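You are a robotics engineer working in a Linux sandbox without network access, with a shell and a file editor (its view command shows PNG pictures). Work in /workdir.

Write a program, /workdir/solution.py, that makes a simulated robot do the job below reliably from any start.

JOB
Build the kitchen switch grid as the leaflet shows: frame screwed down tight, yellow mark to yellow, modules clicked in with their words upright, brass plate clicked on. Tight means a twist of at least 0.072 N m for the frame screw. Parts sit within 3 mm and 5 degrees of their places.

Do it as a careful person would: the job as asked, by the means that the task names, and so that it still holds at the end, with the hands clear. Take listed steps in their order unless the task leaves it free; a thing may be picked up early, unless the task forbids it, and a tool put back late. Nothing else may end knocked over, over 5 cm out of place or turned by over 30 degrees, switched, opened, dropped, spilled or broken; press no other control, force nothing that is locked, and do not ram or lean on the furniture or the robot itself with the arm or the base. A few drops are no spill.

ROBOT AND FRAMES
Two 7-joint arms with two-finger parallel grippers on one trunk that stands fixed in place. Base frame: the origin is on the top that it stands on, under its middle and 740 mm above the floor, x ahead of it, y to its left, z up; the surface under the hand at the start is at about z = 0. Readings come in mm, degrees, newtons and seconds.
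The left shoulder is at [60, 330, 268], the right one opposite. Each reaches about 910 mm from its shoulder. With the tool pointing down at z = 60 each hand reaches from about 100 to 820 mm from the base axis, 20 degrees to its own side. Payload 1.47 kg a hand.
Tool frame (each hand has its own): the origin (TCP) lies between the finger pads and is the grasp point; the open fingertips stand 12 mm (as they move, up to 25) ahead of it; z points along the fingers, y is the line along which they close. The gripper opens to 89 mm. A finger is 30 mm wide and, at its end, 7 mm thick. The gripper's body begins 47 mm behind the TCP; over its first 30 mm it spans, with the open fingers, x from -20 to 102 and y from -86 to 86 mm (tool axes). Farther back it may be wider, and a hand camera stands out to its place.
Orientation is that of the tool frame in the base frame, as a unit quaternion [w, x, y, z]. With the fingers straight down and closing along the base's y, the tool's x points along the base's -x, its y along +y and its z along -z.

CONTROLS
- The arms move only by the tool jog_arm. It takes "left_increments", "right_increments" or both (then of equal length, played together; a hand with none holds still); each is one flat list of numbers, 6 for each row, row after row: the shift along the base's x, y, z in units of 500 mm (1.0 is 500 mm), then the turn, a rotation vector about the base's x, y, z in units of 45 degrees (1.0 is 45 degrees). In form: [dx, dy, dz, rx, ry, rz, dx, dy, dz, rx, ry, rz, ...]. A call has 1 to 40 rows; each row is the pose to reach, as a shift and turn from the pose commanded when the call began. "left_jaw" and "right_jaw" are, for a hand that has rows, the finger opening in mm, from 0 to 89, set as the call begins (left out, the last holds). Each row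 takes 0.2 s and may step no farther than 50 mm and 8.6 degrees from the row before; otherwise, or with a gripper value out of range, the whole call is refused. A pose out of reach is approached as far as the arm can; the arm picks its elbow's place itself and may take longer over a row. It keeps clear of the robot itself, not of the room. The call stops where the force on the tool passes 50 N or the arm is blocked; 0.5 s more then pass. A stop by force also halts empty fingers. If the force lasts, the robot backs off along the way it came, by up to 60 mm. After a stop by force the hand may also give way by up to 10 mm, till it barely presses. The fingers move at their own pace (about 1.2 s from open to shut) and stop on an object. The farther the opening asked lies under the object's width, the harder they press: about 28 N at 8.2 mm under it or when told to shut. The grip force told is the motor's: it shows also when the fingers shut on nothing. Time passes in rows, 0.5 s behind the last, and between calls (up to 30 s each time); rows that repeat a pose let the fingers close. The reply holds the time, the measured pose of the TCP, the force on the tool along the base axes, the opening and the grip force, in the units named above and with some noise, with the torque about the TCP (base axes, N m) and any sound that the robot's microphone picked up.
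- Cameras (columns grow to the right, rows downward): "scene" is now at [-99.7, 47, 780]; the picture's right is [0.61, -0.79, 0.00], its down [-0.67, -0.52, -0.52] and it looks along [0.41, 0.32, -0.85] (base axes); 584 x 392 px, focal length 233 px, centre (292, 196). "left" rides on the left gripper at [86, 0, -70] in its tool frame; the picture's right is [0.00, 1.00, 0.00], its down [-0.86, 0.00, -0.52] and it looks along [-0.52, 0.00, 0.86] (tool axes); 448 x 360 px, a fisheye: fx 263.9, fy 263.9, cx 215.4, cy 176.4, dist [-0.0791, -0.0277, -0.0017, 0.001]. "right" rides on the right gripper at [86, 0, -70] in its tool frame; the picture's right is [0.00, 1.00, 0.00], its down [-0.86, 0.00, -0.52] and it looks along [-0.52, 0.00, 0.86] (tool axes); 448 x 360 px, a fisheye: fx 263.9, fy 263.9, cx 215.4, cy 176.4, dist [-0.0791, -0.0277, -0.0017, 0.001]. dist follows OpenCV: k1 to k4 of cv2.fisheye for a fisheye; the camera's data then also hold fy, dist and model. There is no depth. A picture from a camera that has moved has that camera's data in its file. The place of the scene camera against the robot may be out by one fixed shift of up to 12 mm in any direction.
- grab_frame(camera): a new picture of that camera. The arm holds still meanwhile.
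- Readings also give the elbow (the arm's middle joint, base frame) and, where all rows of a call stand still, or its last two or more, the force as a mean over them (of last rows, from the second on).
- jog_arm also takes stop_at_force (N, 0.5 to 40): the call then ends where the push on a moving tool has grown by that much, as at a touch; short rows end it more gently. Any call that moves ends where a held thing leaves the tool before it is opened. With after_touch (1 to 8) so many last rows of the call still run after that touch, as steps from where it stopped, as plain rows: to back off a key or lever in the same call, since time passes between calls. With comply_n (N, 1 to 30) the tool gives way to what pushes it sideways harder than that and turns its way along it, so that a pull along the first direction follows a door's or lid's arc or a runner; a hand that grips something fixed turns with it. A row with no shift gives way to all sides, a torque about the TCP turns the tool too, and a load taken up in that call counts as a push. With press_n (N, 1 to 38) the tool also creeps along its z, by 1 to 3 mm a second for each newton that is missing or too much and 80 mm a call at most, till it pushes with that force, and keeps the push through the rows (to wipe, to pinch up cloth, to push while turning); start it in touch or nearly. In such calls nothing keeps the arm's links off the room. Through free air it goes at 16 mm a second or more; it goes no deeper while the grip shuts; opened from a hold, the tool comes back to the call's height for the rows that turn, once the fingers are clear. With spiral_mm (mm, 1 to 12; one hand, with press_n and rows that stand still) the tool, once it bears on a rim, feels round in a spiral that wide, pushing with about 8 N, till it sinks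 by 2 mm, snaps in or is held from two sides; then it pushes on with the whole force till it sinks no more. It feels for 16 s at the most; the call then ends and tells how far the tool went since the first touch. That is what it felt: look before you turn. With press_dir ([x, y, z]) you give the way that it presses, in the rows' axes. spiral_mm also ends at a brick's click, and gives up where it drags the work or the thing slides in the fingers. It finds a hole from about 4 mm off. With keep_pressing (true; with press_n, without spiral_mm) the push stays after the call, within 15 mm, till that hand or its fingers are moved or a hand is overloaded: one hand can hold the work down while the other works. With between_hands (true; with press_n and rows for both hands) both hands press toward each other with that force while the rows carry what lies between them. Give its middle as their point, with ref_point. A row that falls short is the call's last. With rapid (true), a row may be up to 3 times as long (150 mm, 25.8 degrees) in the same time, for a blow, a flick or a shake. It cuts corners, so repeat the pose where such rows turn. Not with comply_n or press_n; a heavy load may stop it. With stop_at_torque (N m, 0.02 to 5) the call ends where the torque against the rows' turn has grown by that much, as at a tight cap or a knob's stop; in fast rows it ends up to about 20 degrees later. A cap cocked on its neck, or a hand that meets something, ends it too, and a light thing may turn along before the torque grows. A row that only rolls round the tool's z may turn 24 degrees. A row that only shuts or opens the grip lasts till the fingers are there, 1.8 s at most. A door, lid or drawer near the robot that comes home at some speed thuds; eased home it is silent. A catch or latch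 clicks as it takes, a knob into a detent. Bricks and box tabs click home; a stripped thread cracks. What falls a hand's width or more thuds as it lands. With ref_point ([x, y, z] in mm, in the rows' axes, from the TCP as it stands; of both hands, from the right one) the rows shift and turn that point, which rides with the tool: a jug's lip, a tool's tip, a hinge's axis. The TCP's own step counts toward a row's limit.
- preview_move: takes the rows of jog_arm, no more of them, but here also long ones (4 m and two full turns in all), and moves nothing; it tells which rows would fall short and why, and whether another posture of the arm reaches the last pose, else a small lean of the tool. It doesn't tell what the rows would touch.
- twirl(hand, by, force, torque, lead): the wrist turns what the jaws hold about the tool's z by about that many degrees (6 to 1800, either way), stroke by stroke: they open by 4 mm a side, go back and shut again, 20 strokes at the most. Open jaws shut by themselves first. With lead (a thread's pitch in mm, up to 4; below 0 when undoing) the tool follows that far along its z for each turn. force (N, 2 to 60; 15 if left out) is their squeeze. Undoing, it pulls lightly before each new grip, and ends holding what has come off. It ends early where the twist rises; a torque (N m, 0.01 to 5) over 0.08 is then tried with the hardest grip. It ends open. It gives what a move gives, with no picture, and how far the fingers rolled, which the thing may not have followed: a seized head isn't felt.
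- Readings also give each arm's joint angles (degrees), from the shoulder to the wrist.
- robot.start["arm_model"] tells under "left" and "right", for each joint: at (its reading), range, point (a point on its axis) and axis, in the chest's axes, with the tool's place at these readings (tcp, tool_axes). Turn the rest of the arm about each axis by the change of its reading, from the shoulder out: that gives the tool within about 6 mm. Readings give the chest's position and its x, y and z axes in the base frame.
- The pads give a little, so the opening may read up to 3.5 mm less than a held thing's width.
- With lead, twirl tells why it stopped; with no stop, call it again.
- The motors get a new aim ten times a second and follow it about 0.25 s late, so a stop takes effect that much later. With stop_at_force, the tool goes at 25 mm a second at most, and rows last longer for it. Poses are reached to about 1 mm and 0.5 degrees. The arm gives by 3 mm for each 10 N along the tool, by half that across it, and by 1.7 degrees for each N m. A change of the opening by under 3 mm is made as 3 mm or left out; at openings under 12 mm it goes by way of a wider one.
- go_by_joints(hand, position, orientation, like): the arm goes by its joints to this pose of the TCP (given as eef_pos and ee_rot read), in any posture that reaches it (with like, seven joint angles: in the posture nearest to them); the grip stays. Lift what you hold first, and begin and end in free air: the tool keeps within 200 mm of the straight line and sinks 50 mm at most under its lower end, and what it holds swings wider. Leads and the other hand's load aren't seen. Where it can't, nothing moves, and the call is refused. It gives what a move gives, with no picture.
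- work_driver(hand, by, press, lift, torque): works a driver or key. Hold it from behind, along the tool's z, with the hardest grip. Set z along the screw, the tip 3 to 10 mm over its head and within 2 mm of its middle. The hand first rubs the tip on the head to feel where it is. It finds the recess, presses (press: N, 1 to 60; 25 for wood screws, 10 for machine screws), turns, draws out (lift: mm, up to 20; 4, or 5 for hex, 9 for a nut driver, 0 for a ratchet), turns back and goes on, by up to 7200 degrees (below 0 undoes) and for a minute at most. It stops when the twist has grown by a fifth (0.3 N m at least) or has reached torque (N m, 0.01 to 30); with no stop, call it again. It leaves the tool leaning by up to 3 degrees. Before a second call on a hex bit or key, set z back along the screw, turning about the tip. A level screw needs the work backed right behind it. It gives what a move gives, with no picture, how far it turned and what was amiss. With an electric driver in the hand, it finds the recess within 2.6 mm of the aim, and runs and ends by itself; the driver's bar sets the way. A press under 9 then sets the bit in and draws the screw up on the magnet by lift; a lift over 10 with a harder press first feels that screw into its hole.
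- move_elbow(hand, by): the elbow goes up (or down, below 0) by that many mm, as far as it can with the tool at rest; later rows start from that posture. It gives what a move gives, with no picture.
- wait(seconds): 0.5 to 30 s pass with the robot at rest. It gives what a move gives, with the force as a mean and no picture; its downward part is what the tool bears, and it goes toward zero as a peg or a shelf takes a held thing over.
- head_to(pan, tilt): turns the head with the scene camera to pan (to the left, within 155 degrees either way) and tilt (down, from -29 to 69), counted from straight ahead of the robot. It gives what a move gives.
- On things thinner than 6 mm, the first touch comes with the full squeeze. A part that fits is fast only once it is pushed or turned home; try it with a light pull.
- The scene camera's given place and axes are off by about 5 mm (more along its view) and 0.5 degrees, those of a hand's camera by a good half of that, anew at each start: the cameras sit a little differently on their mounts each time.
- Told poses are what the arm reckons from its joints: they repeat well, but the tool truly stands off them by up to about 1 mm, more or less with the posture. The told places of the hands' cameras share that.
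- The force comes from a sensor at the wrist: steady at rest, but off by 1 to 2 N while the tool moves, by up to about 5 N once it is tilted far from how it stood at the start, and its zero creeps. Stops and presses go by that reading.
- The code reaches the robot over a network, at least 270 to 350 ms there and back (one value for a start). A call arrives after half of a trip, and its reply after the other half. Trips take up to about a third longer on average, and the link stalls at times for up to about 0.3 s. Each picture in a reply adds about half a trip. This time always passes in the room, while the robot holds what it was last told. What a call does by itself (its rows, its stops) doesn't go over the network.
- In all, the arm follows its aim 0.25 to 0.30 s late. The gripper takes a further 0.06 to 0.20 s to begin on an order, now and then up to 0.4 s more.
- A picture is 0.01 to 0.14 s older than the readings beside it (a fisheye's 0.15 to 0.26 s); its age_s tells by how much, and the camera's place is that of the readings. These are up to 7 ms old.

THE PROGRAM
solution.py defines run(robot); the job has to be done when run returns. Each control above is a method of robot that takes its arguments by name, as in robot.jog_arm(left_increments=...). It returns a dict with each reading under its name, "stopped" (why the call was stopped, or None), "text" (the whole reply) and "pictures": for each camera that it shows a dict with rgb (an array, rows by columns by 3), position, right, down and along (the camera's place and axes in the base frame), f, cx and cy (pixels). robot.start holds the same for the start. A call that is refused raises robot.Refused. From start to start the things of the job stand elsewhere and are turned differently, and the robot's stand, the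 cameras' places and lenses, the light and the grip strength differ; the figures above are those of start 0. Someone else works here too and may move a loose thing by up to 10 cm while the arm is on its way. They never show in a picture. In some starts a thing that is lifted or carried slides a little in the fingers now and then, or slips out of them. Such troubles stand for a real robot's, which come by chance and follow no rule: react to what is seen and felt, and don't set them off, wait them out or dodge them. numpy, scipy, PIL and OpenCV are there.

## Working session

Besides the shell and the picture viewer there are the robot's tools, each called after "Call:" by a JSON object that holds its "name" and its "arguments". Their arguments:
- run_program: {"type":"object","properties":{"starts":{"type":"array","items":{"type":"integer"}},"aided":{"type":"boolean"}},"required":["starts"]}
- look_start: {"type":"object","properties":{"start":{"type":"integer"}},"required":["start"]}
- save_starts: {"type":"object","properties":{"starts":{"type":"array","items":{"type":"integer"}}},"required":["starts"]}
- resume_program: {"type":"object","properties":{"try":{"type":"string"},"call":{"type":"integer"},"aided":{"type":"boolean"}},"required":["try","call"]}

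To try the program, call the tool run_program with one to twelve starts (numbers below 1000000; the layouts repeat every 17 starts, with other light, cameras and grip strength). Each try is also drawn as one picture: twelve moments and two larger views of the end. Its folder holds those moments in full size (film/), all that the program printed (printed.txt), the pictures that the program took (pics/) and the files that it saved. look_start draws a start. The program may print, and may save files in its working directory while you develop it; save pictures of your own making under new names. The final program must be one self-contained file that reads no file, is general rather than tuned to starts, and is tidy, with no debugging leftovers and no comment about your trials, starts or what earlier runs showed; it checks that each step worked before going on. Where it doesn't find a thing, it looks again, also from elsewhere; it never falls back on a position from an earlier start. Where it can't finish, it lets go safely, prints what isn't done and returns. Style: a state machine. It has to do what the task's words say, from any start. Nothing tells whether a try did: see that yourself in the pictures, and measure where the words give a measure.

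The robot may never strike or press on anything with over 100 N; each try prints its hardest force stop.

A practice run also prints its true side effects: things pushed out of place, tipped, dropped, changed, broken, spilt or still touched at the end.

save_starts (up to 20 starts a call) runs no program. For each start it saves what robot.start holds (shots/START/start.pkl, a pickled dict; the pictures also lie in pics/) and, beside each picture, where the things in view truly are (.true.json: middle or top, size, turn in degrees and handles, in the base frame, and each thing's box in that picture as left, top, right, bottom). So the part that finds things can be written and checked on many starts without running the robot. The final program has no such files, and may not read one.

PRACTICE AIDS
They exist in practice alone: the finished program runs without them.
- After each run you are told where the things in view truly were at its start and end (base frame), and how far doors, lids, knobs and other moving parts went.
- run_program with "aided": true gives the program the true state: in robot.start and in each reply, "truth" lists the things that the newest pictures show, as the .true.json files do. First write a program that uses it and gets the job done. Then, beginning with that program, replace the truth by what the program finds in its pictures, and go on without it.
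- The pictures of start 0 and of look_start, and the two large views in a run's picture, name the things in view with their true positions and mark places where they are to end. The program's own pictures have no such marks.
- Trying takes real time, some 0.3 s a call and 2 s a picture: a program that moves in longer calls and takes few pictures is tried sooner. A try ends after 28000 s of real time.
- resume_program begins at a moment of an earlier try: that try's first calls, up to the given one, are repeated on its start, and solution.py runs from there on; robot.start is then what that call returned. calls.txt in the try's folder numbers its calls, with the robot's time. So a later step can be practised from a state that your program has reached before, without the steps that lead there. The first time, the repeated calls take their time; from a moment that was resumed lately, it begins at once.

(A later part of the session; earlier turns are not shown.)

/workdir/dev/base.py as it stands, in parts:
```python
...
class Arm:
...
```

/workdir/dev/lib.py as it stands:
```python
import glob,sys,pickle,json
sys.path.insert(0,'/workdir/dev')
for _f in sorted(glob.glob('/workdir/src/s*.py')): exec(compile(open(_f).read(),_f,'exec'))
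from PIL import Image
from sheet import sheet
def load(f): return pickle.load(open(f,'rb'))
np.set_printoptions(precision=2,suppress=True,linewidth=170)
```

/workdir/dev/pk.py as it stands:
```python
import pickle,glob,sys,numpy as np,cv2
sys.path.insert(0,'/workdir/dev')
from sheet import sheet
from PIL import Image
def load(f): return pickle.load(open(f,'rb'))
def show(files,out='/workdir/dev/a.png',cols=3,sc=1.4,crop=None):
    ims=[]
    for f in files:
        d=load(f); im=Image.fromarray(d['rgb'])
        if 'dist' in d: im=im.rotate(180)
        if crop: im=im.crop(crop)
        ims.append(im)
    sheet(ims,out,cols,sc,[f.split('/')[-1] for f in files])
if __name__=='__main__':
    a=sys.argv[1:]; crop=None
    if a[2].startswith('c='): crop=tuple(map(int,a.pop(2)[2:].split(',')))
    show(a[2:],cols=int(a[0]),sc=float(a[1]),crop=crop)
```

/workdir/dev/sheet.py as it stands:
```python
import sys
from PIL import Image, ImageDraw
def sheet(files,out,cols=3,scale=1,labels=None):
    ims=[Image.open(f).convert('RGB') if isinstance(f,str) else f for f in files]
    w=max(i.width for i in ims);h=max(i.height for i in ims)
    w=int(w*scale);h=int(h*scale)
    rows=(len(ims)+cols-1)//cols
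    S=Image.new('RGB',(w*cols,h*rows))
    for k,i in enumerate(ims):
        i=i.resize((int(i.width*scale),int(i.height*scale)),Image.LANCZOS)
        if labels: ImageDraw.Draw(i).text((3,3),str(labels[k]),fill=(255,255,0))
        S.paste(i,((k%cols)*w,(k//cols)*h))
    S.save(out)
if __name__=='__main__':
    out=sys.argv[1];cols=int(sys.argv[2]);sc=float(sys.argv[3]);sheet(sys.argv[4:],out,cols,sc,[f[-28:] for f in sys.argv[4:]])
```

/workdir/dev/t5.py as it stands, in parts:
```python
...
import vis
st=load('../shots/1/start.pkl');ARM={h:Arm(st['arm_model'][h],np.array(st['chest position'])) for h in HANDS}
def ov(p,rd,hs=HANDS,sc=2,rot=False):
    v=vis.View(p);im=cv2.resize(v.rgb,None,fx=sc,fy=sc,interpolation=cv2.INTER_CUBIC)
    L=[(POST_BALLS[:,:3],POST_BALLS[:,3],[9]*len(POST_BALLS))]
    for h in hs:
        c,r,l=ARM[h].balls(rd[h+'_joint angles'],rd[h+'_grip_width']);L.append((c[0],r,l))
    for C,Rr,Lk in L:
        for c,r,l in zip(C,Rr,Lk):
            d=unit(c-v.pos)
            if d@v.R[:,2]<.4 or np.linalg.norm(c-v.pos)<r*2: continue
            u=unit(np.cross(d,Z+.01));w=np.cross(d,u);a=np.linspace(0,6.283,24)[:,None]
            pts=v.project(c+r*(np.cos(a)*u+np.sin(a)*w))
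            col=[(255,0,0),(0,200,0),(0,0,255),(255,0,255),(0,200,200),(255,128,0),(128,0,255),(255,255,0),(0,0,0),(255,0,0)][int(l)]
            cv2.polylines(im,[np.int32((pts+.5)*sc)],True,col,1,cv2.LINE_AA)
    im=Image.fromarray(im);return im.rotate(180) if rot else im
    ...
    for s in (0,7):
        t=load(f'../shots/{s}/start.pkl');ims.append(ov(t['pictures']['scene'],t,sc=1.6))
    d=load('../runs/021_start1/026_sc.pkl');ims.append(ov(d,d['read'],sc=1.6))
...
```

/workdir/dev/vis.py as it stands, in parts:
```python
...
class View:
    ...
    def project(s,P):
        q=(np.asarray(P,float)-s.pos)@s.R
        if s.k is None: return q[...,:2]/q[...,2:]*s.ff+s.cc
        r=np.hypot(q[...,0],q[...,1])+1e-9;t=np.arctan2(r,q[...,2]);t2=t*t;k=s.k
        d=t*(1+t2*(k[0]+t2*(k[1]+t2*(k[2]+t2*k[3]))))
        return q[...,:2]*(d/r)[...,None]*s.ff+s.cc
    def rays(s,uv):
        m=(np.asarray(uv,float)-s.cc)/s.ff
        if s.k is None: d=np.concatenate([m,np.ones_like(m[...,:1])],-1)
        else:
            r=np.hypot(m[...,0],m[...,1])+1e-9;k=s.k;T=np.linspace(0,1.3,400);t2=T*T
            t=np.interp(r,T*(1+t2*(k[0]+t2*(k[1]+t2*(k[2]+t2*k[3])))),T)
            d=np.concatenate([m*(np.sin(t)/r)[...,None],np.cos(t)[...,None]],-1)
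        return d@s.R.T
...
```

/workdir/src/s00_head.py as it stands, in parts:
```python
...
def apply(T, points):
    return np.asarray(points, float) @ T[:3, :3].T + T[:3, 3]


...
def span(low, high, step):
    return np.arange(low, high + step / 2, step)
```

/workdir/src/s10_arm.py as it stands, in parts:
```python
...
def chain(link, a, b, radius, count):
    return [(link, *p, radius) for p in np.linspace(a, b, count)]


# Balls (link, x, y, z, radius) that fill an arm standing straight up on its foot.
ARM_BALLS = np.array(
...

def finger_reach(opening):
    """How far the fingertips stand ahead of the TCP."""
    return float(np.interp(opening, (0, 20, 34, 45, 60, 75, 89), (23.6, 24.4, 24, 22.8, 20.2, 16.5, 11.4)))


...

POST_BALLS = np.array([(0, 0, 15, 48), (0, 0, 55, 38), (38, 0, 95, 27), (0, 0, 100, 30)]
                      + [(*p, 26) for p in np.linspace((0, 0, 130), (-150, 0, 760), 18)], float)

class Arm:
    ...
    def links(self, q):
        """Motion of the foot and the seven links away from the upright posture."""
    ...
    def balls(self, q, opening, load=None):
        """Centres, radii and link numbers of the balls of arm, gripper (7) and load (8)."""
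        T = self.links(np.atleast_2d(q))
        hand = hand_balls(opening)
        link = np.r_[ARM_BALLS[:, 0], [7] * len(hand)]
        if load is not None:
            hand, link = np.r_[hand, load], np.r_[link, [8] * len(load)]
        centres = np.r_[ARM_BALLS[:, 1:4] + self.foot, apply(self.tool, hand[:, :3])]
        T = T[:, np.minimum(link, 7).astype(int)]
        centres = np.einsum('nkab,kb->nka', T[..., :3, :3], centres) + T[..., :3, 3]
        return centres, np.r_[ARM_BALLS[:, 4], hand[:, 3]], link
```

View /workdir/dev/a.png

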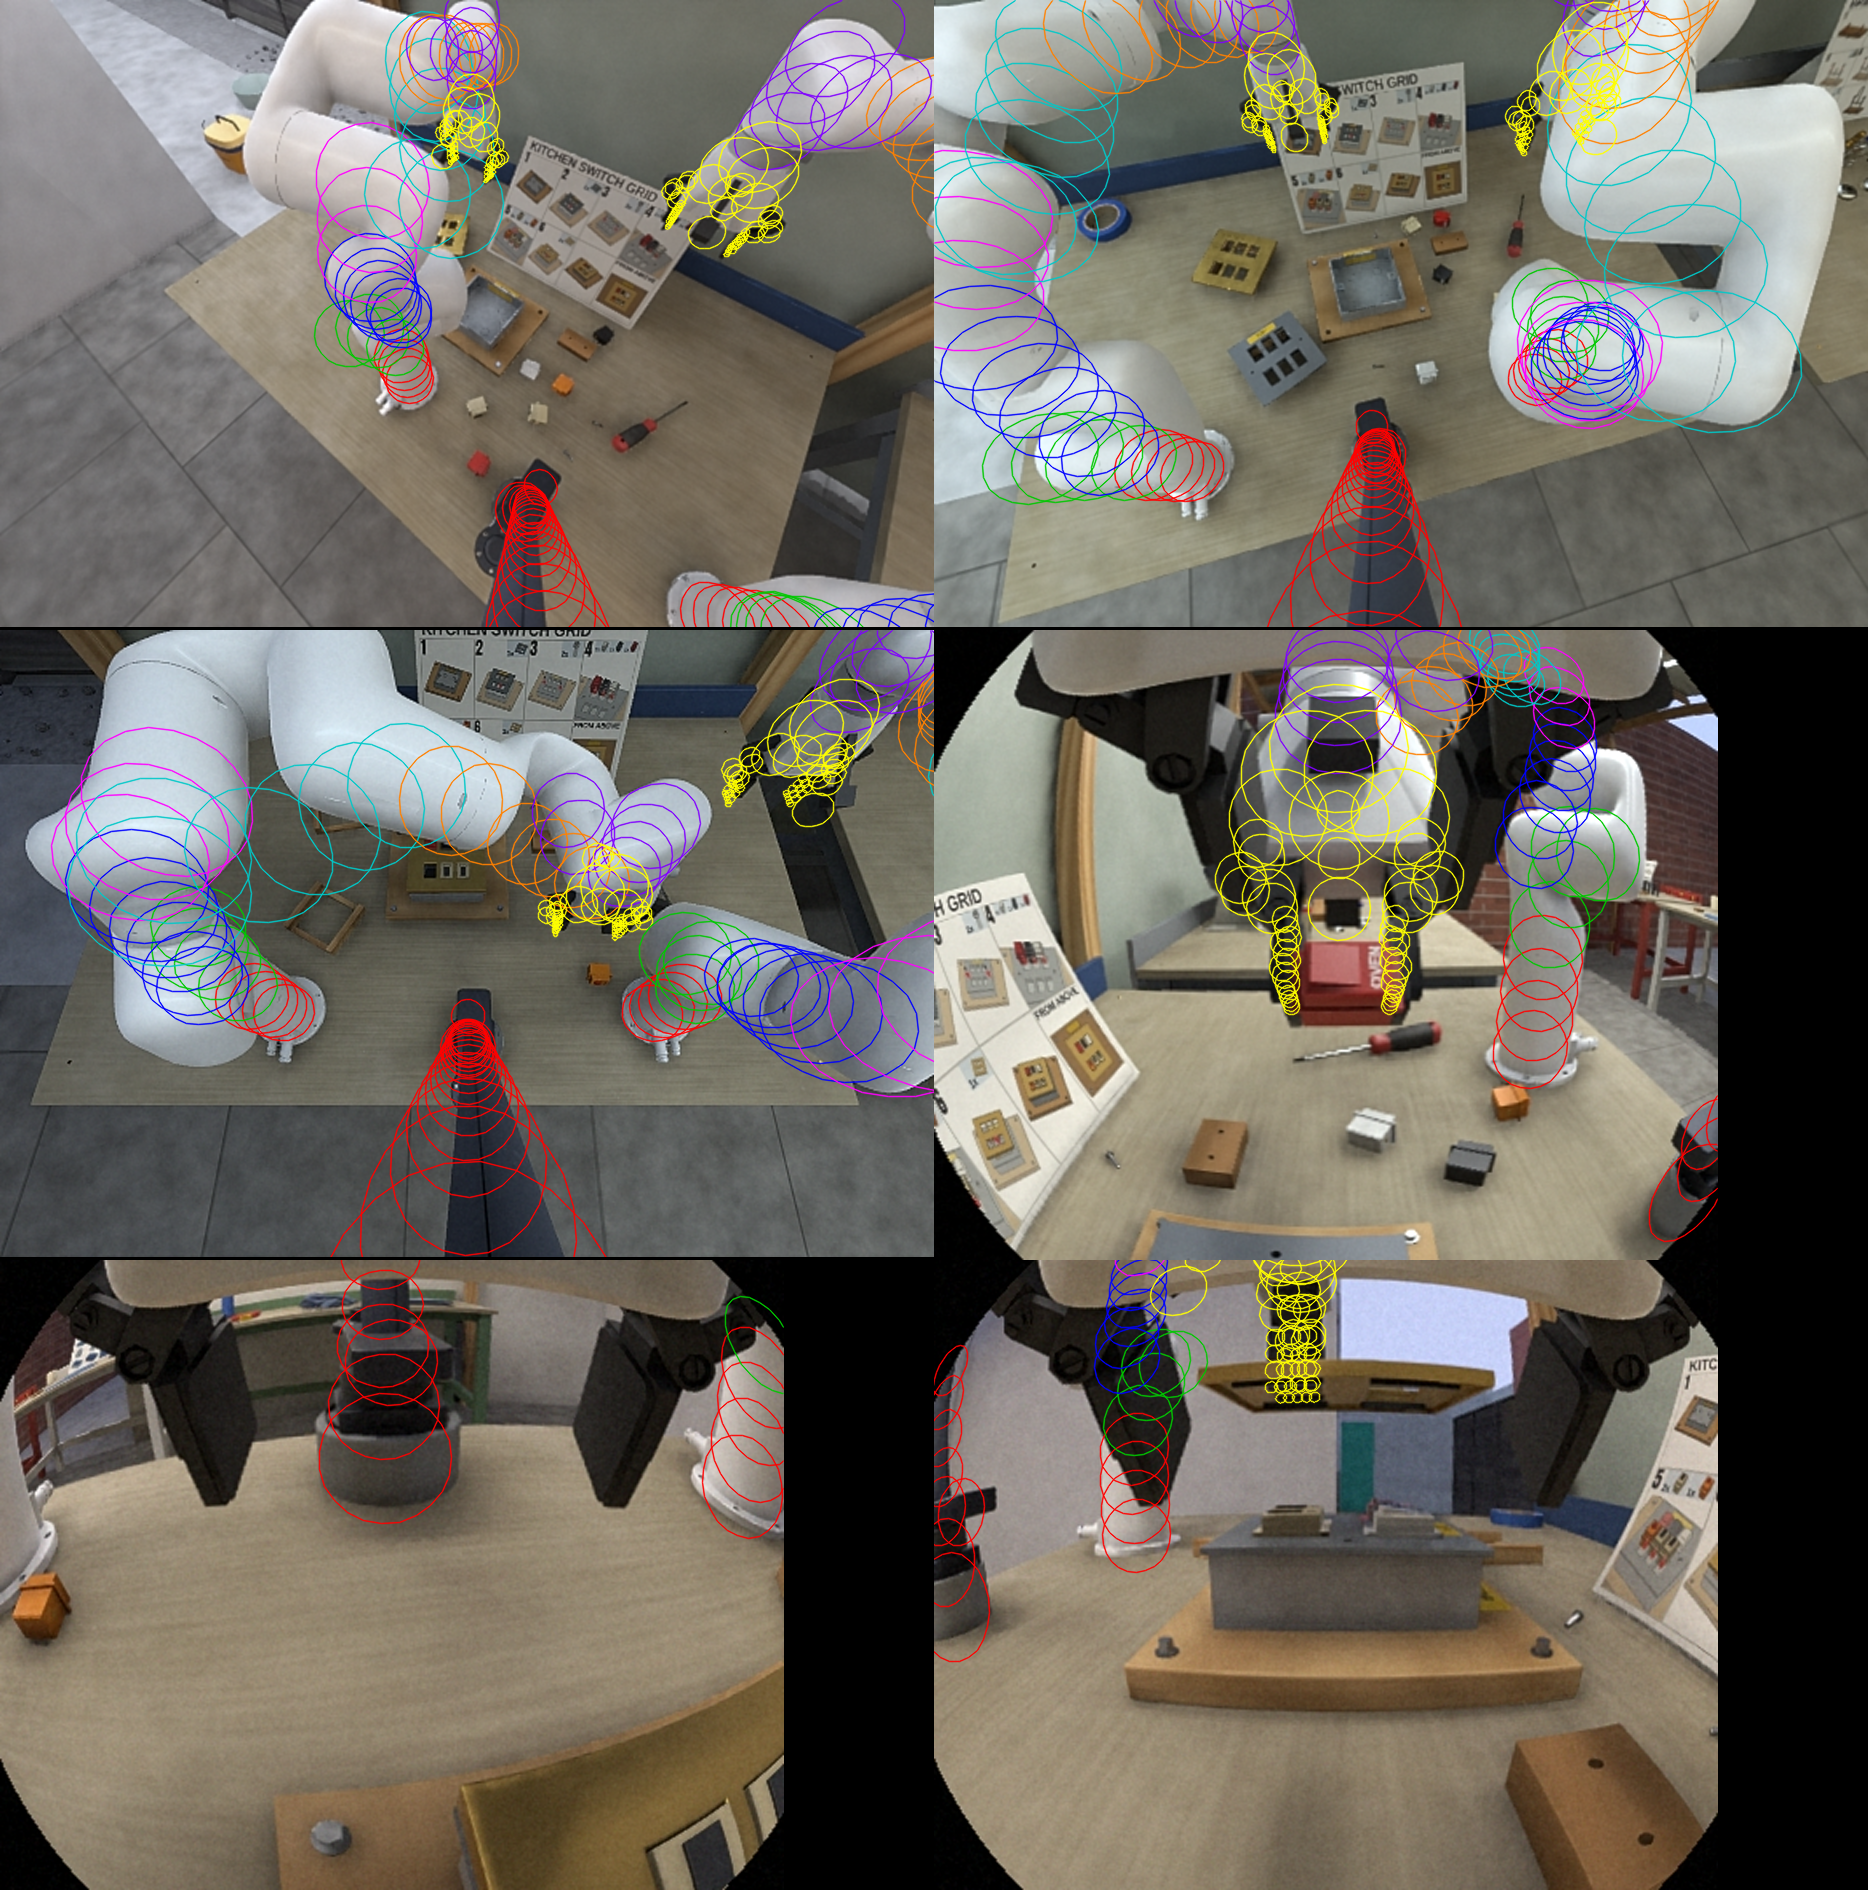

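```bash
cd /workdir/dev && cat > t6.py <<'E'
from lib import *
import vis
st=load('../shots/1/start.pkl');ARM={h:Arm(st['arm_model'][h],np.array(st['chest position'])) for h in HANDS}
D=[]
for s in range(17):
    t=load(f'../shots/{s}/start.pkl');D.append((t['pictures']['scene'],t,HANDS))
for f in glob.glob('../runs/0*/*.pkl'):
    d=load(f)
    if d['cam']=='scene': D.append((d,d['read'],HANDS))
    elif any(k in f for k in('_B','side','post','_A','neon')): D.append((d,d['read'],[OTHER[d['cam']]]))
print(len(D))
zr={1:(140,340),2:(200,520),3:(420,630),4:(490,790),5:(700,960),6:(830,1020)}
ims=[]
for l,(z0,z1) in zr.items():
    xs=span(-160,140,6);ys=span(-170,170,6);zs=span(z0,z1,6)
    G=np.stack(np.meshgrid(xs,ys,zs,indexing='ij'),-1).reshape(-1,3)
    bad=np.zeros(len(G));tot=np.zeros(len(G))
    for p,rd,hs in D:
        v=vis.View(p);f=cv2.GaussianBlur(v.rgb.astype(np.float32),(0,0),1)
        for h in hs:
            A=ARM[h];T=A.links(np.array([rd[h+'_joint angles']]))[0]
            ref=v.project(np.array([apply(T[k],A.foot+c) for k,c in((0,(0,0,100)),(2,(0,0,400)),(2,(0,0,450)),(4,(-25,0,720)),(6,(-101,0,950)))]))
            ok=(ref[:,0]>5)&(ref[:,0]<f.shape[1]-5)&(ref[:,1]>5)&(ref[:,1]<f.shape[0]-(70 if v.k else 5))
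            cs=[f[int(u[1]),int(u[0])] for u in ref[ok]];cs=[c for c in cs if c.mean()>100]
            if not cs: continue
            w=np.median(cs,0);r=np.log((f+5)/(w+5));m=r.mean(2);ch=np.abs(r-m[...,None]).max(2)
            non=((ch>.05)|(m<-.7)).astype(np.uint8);known=np.ones_like(non)
            if v.k: 
                known=(cv2.erode(f.mean(2),np.ones((7,7)))>60).astype(np.uint8);known[290:]=0
            P=apply(T[l],G*(1,-1 if h=='left' else 1,1)+A.foot);uv=np.int32(v.project(P));fr=(P-v.pos)@v.R[:,2]>.5*np.linalg.norm(P-v.pos,axis=1)
            i=fr&(uv[:,0]>=0)&(uv[:,0]<f.shape[1])&(uv[:,1]>=0)&(uv[:,1]<f.shape[0])
            wt=1 if v.k is None else .15
            k=known[uv[i,1],uv[i,0]]*wt;tot[i]+=k;bad[i]+=k*non[uv[i,1],uv[i,0]]
    S=((tot-bad)/(tot+.5)).reshape(len(xs),len(ys),len(zs))
    for ax,hs_ in((0,ys),(1,xs)):
        im=np.uint8(np.clip((S.max(ax).T[::-1]-.6)/.4,0,1)*255);im=cv2.applyColorMap(cv2.resize(im,None,fx=7,fy=7,interpolation=cv2.INTER_NEAREST),cv2.COLORMAP_JET)[...,::-1].copy()
        px=lambda a,z:(int((a-hs_[0])/6*7+3),int((zs[-1]-z)/6*7+3))
        for a in(-100,-50,0,50,100): cv2.line(im,px(a,z0),px(a,z1),(255,255,255),1)
        for b in ARM_BALLS:
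            if b[0]==l: cv2.circle(im,px(b[2-ax],b[3]),int(b[4]*7/6),(0,0,0),1)
        cv2.putText(im,f'{l} {"yx"[ax]} {z0}-{z1}',(5,15),0,.5,(255,255,255));ims.append(Image.fromarray(im))
sheet(ims,'a.png',4)
E
python3 t6.py
```

```text
100Traceback (most recent call last):
  File "/workdir/dev/t6.py", line 23, in <module>
    ok=(ref[:,0]>5)&(ref[:,0]<f.shape[1]-5)&(ref[:,1]>5)&(ref[:,1]<f.shape[0]-(70 if v.k else 5))
                                                                                     ^^^
ValueError: The truth value of an array with more than one element is ambiguous. Use a.any() or a.all()
```

View /workdir/dev/a.png

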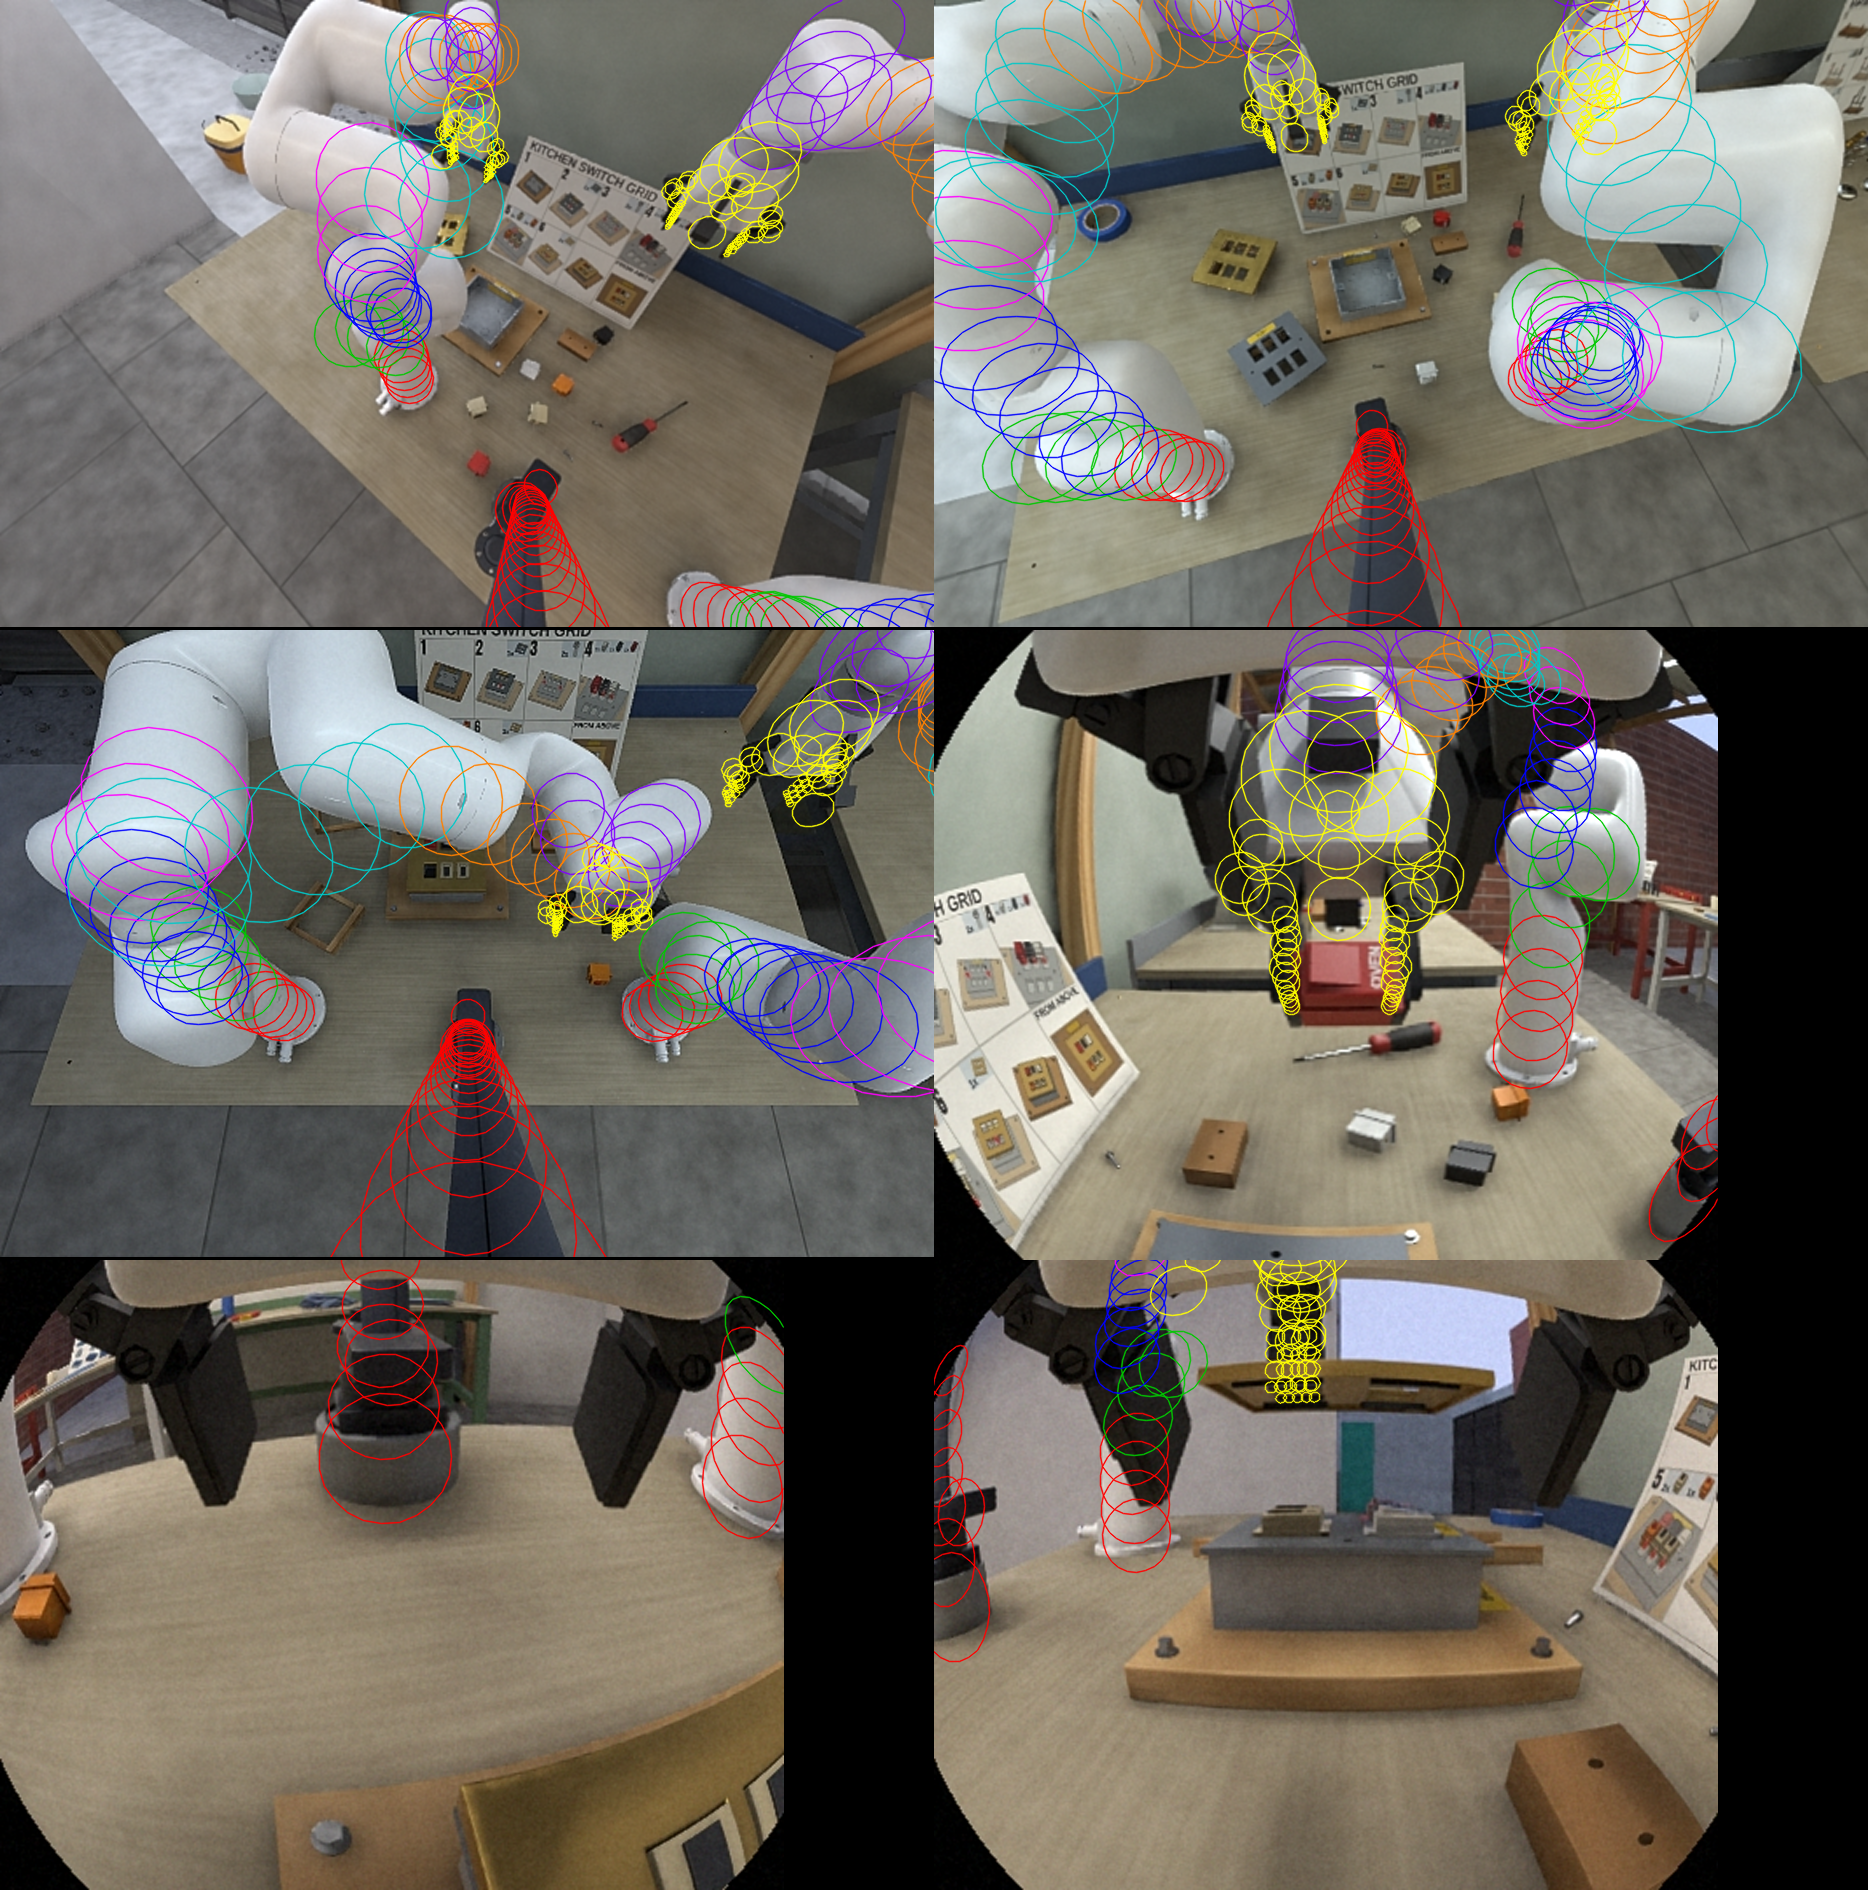

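```bash
cd /workdir/dev && sed -i 's/70 if v.k else 5/70 if v.k is not None else 5/; s/if v.k: /if v.k is not None:/' t6.py && python3 t6.py
```

```text
100
```

View /workdir/dev/a.png

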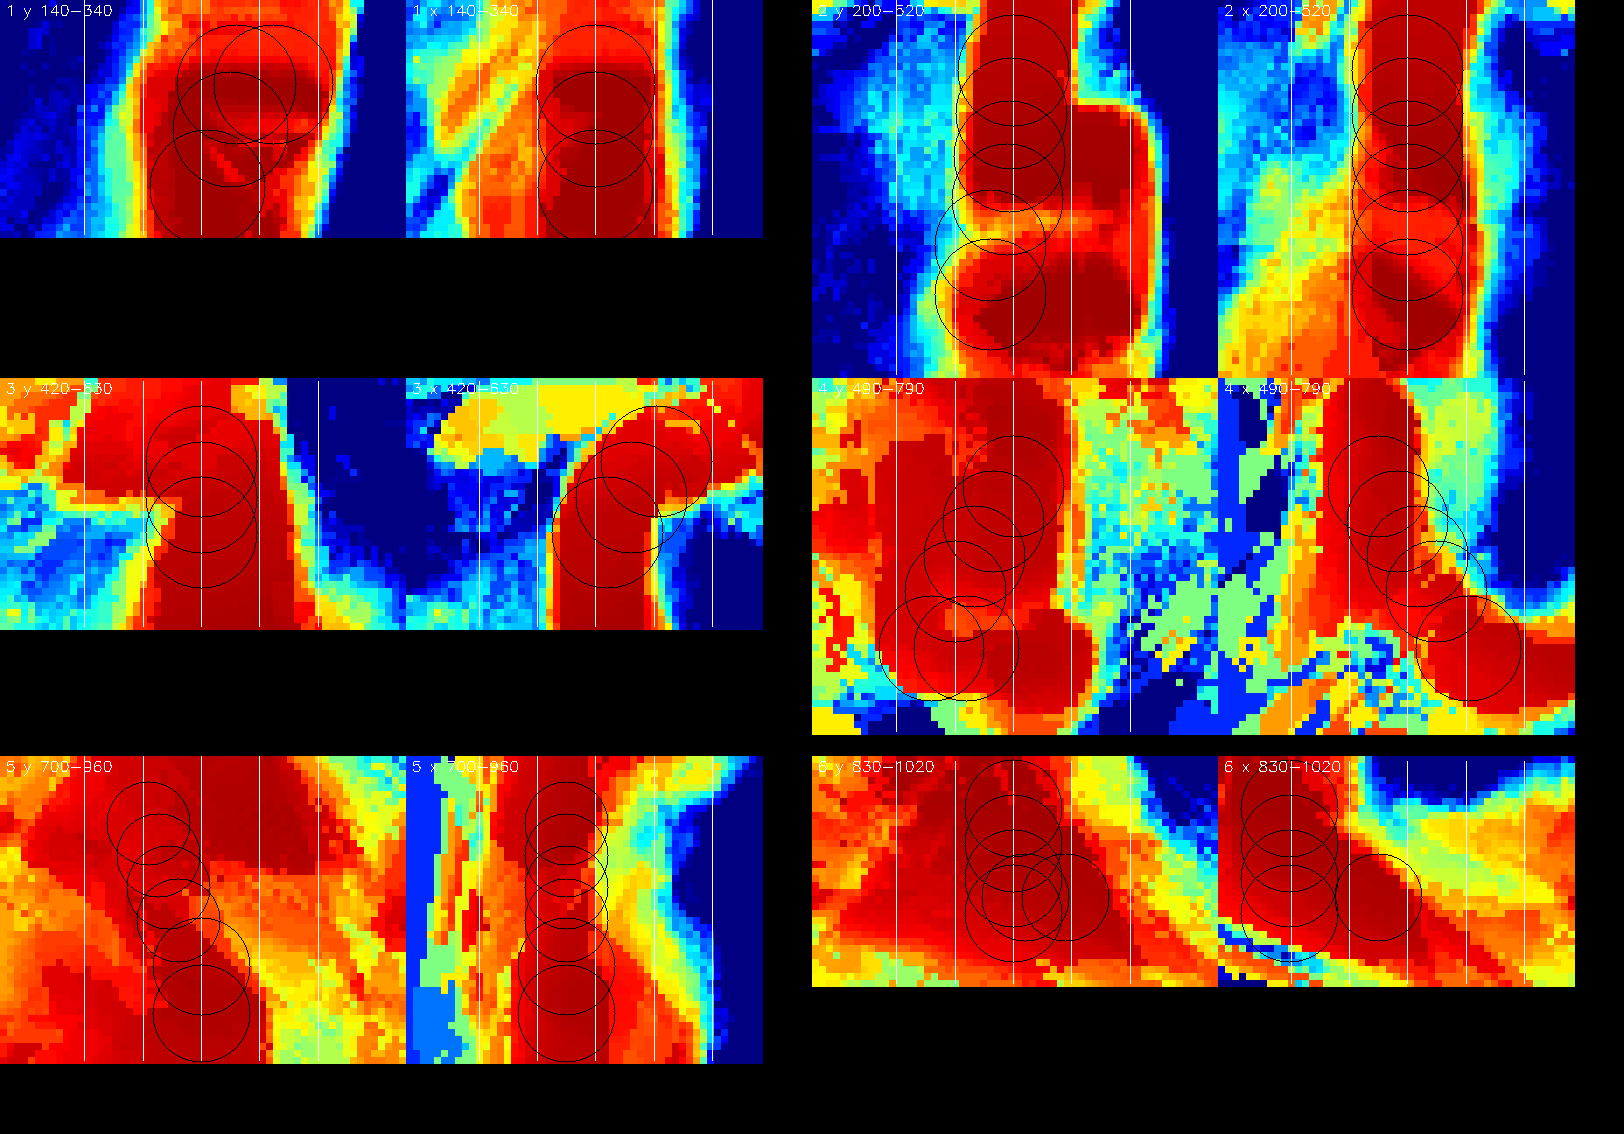

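```bash
cd /workdir/src && python3 - <<'E'
s=open('s10_arm.py').read()
a=s.index('# Balls (link');b=s.index('def finger_reach')
s=s[:a]+'''# Balls (link, x, y, z, radius) that fill the right arm standing straight up; the left mirrors it.
ARM_BALLS = np.array(
    chain(0, (0, 0, 20), (0, 0, 140), 50, 4) + chain(1, (0, 0, 185), (0, 0, 268), 50, 3)
    + chain(2, (0, 72, 268), (0, 80, 385), 48, 4) + chain(2, (0, 40, 385), (0, 0, 385), 46, 2)
    + chain(2, (0, 0, 425), (0, 0, 465), 46, 2) + chain(3, (5, 0, 505), (52, 0, 561), 46, 3)
    + chain(4, (52, -68, 561), (-25, -72, 695), 46, 4) + chain(4, (-25, -35, 695), (-25, 0, 700), 43, 2)
    + chain(5, (-25, 0, 745), (-25, 0, 785), 42, 2) + chain(5, (-25, -35, 825), (-25, -62, 903), 36, 3)
    + chain(6, (-25, -5, 903), (-60, 10, 903), 42, 2) + chain(6, (-101, 0, 890), (-101, 0, 980), 42, 4))


'''+s[b:]
s=s.replace("np.r_[ARM_BALLS[:, 1:4] + self.foot,","np.r_[ARM_BALLS[:, 1:4] * (1, self.sense[0], 1) + self.foot,")
s=s.replace("POST_BALLS = np.array([(0, 0, 15, 48), (0, 0, 55, 38), (38, 0, 95, 27), (0, 0, 100, 30)]\n                      + [(*p, 26) for p in np.linspace((0, 0, 130), (-150, 0, 760), 18)], float)","POST_BALLS = np.array([(0, 0, 20, 52), (0, 0, 60, 40), (45, 0, 95, 28), (10, 0, 100, 32)]\n                      + [(*p, 24) for p in np.linspace((0, 0, 130), (-150, 0, 760), 20)], float)")
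open('s10_arm.py','w').write(s)
E
cd ../dev && python3 t5.py && python3 - <<'E'
from lib import *
for s in range(17):
    t=load(f'../shots/{s}/start.pkl')
    print(s,*[np.int32(t[k]) for k in('left_eef_pos','left_joint angles','right_eef_pos','right_joint angles','head pan, tilt')])
import vis
ims=[Image.fromarray(load('../shots/8/start.pkl')['pictures'][c]['rgb']) for c in('scene','left','right')]+[Image.fromarray(load('../shots/15/start.pkl')['pictures'][c]['rgb']) for c in('scene','left','right')]
sheet([i if i.width>500 else i.rotate(180) for i in ims],'b.png',3,1.1)
E
```

```text
0 [443 462 268] [-58 -16  34 124  10  70 152] [463  11 340] [  30   10   11   86   -2   83 -138] [37 58]
1 [424 182 296] [  39  -17  -14  122   -4   74 -154] [ 361 -151  350] [  58  -26  -21  120   -9   85 -139] [10 62]
2 [360 154 337] [  61  -28  -23  123  -11   83 -138] [ 364 -142  314] [  62  -26  -24  125  -11   79 -137] [-6 61]
3 [317  44 369] [  41  -17    5  111    1   85 -133] [ 399 -379  321] [-58 -35  37 126  20  84 150] [-4 61]
4 [462  19 284] [  24    6   14  100   -1   73 -141] [ 350 -301  363] [  74  -53  -37  123  -30  102 -137] [-8 64]
5 [366 137 340] [  61  -25  -22  120   -9   82 -138] [ 353 -168  367] [  61  -30  -23  119  -11   88 -138] [14 62]
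6 [436 153 278] [  39  -12  -13  121   -3   70 -152] [ 429 -257  308] [  88  -45  -54  121  -35   89 -135] [ 1 61]
7 [557  13 262] [  11   25   28   81  -11   76 -140] [ 341 -371  353] [-53 -45  28 128  19  93 148] [-14  63]
8 [358 158 324] [  61  -29  -24  125  -11   81 -138] [ 437 -259  329] [  91  -45  -55  116  -35   93 -135] [ 0 55]
9 [373 115 364] [  60  -20  -20  113   -7   85 -138] [ 455 -302  280] [  68  -29  -53  123  -23   76 -155] [10 64]
10 [316 -48 369] [  35   -3   19   97    1   85 -125] [ 357 -532  326] [-54 -24  16 123   6  80 139] [-17  64]
11 [385  68 316] [  46  -12   -7  115   -1   76 -140] [ 376 -269  359] [  73  -44  -39  121  -26   95 -139] [18 63]
12 [363 144 321] [  61  -26  -23  124  -10   80 -138] [ 443 -210  353] [  97  -36  -56  109  -30   92 -134] [-15  63]
13 [318  31 369] [  39  -15    7  109    2   85 -132] [ 380 -415  359] [-57 -33  29 121  16  89 148] [-4 62]
14 [409 216 263] [  82  -37  -51  130  -29   77 -135] [ 377 -102  337] [  47  -17  -10  116   -3   80 -141] [19 62]
15 [337 356 366] [  60  -54  -35  124  -28  102 -148] [503  12 269] [  21   17   19   89   -6   74 -138] [25 62]
16 [454 -86 264] [  48   19   -2   85    0   74 -134] [ 344 -462  369] [-56 -34  21 122  12  90 141] [-5 62]
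```

View /workdir/dev/b.png

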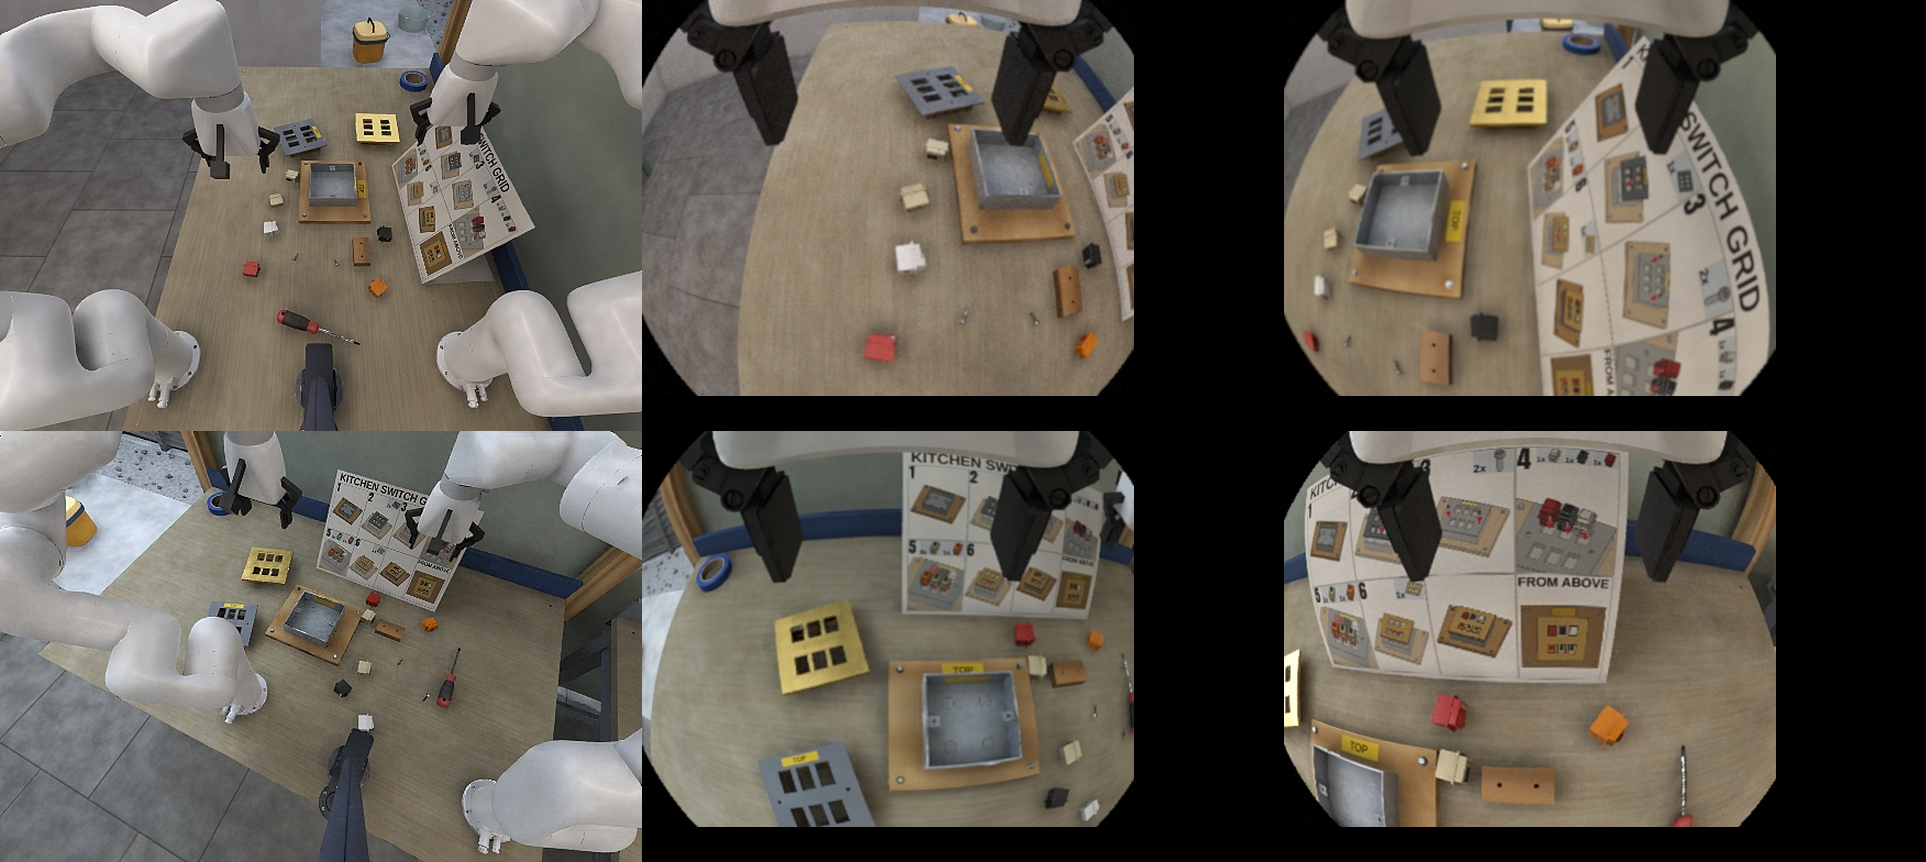

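```bash
cd /workdir/dev && python3 - <<'E'
from lib import *
import vis
def edges(p):
    v=vis.View(p);f=v.img;m=((f[...,2]>f[...,0]*1.7+5)&(f[...,2]>f[...,1]*1.3)).astype(np.uint8)
    m=cv2.morphologyEx(m,cv2.MORPH_OPEN,np.ones((3,3)))
    ys,xs=np.nonzero(m);d=v.rays(np.c_[xs,ys]);return v,d
for s,ax,sg in((15,0,1),(1,0,1),(8,1,-1)):
    st=load(f'../shots/{s}/start.pkl')
    P=[st['pictures'][c] for c in('scene','left','right')]
    if s==1:P+=[load('../runs/020_start1/016_side.pkl'),load('../runs/020_start1/009_held.pkl')]
    for p in P:
        v,d=edges(p)
        if len(d)<50: continue
        sl=d[:,2]/(sg*d[:,ax]);y=v.pos[1-ax]+d[:,1-ax]/d[:,ax]*(sg*(760 if ax==0 else 470)-v.pos[ax])
        k=(sg*d[:,ax]>0)&(y<(400 if ax==0 else 700))&(y>-500)
        if k.sum()<30: continue
        lo,hi=np.percentile(sl[k],[2,98])
        print(s,v.pos,[(w,round(v.pos[2]+lo*(w-sg*v.pos[ax])),round(v.pos[2]+hi*(w-sg*v.pos[ax]))) for w in ((700,750,800,900) if ax==0 else (450,500,550,600))])
E
```

```text
15 [-95.3  30.8 775.6] [(700, 78, 142), (750, 35, 102), (800, -9, 63), (900, -97, -17)]
15 [250.4 356.1 436.1] [(700, 68, 126), (750, 27, 92), (800, -14, 58), (900, -95, -11)]
15 [418.9  12.9 340.1] [(700, 84, 135), (750, 39, 98), (800, -7, 62), (900, -98, -11)]
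1 [-90.1  13.1 775.1] [(700, 96, 160), (750, 54, 121), (800, 11, 82), (900, -75, 4)]
1 [339.1 182.6 366.5] [(700, 66, 124), (750, 25, 91), (800, -17, 57), (900, -100, -10)]
1 [ 273.8 -150.7  421.9] [(700, 75, 123), (750, 34, 88), (800, -7, 53), (900, -88, -18)]
1 [390.7 265.8 226.8] [(700, 50, 97), (750, 21, 76), (800, -8, 55), (900, -65, 13)]
8 [-79.2  -0.4 784.7] [(450, 45, 123), (500, -37, 50), (550, -120, -24), (600, -202, -97)]
```

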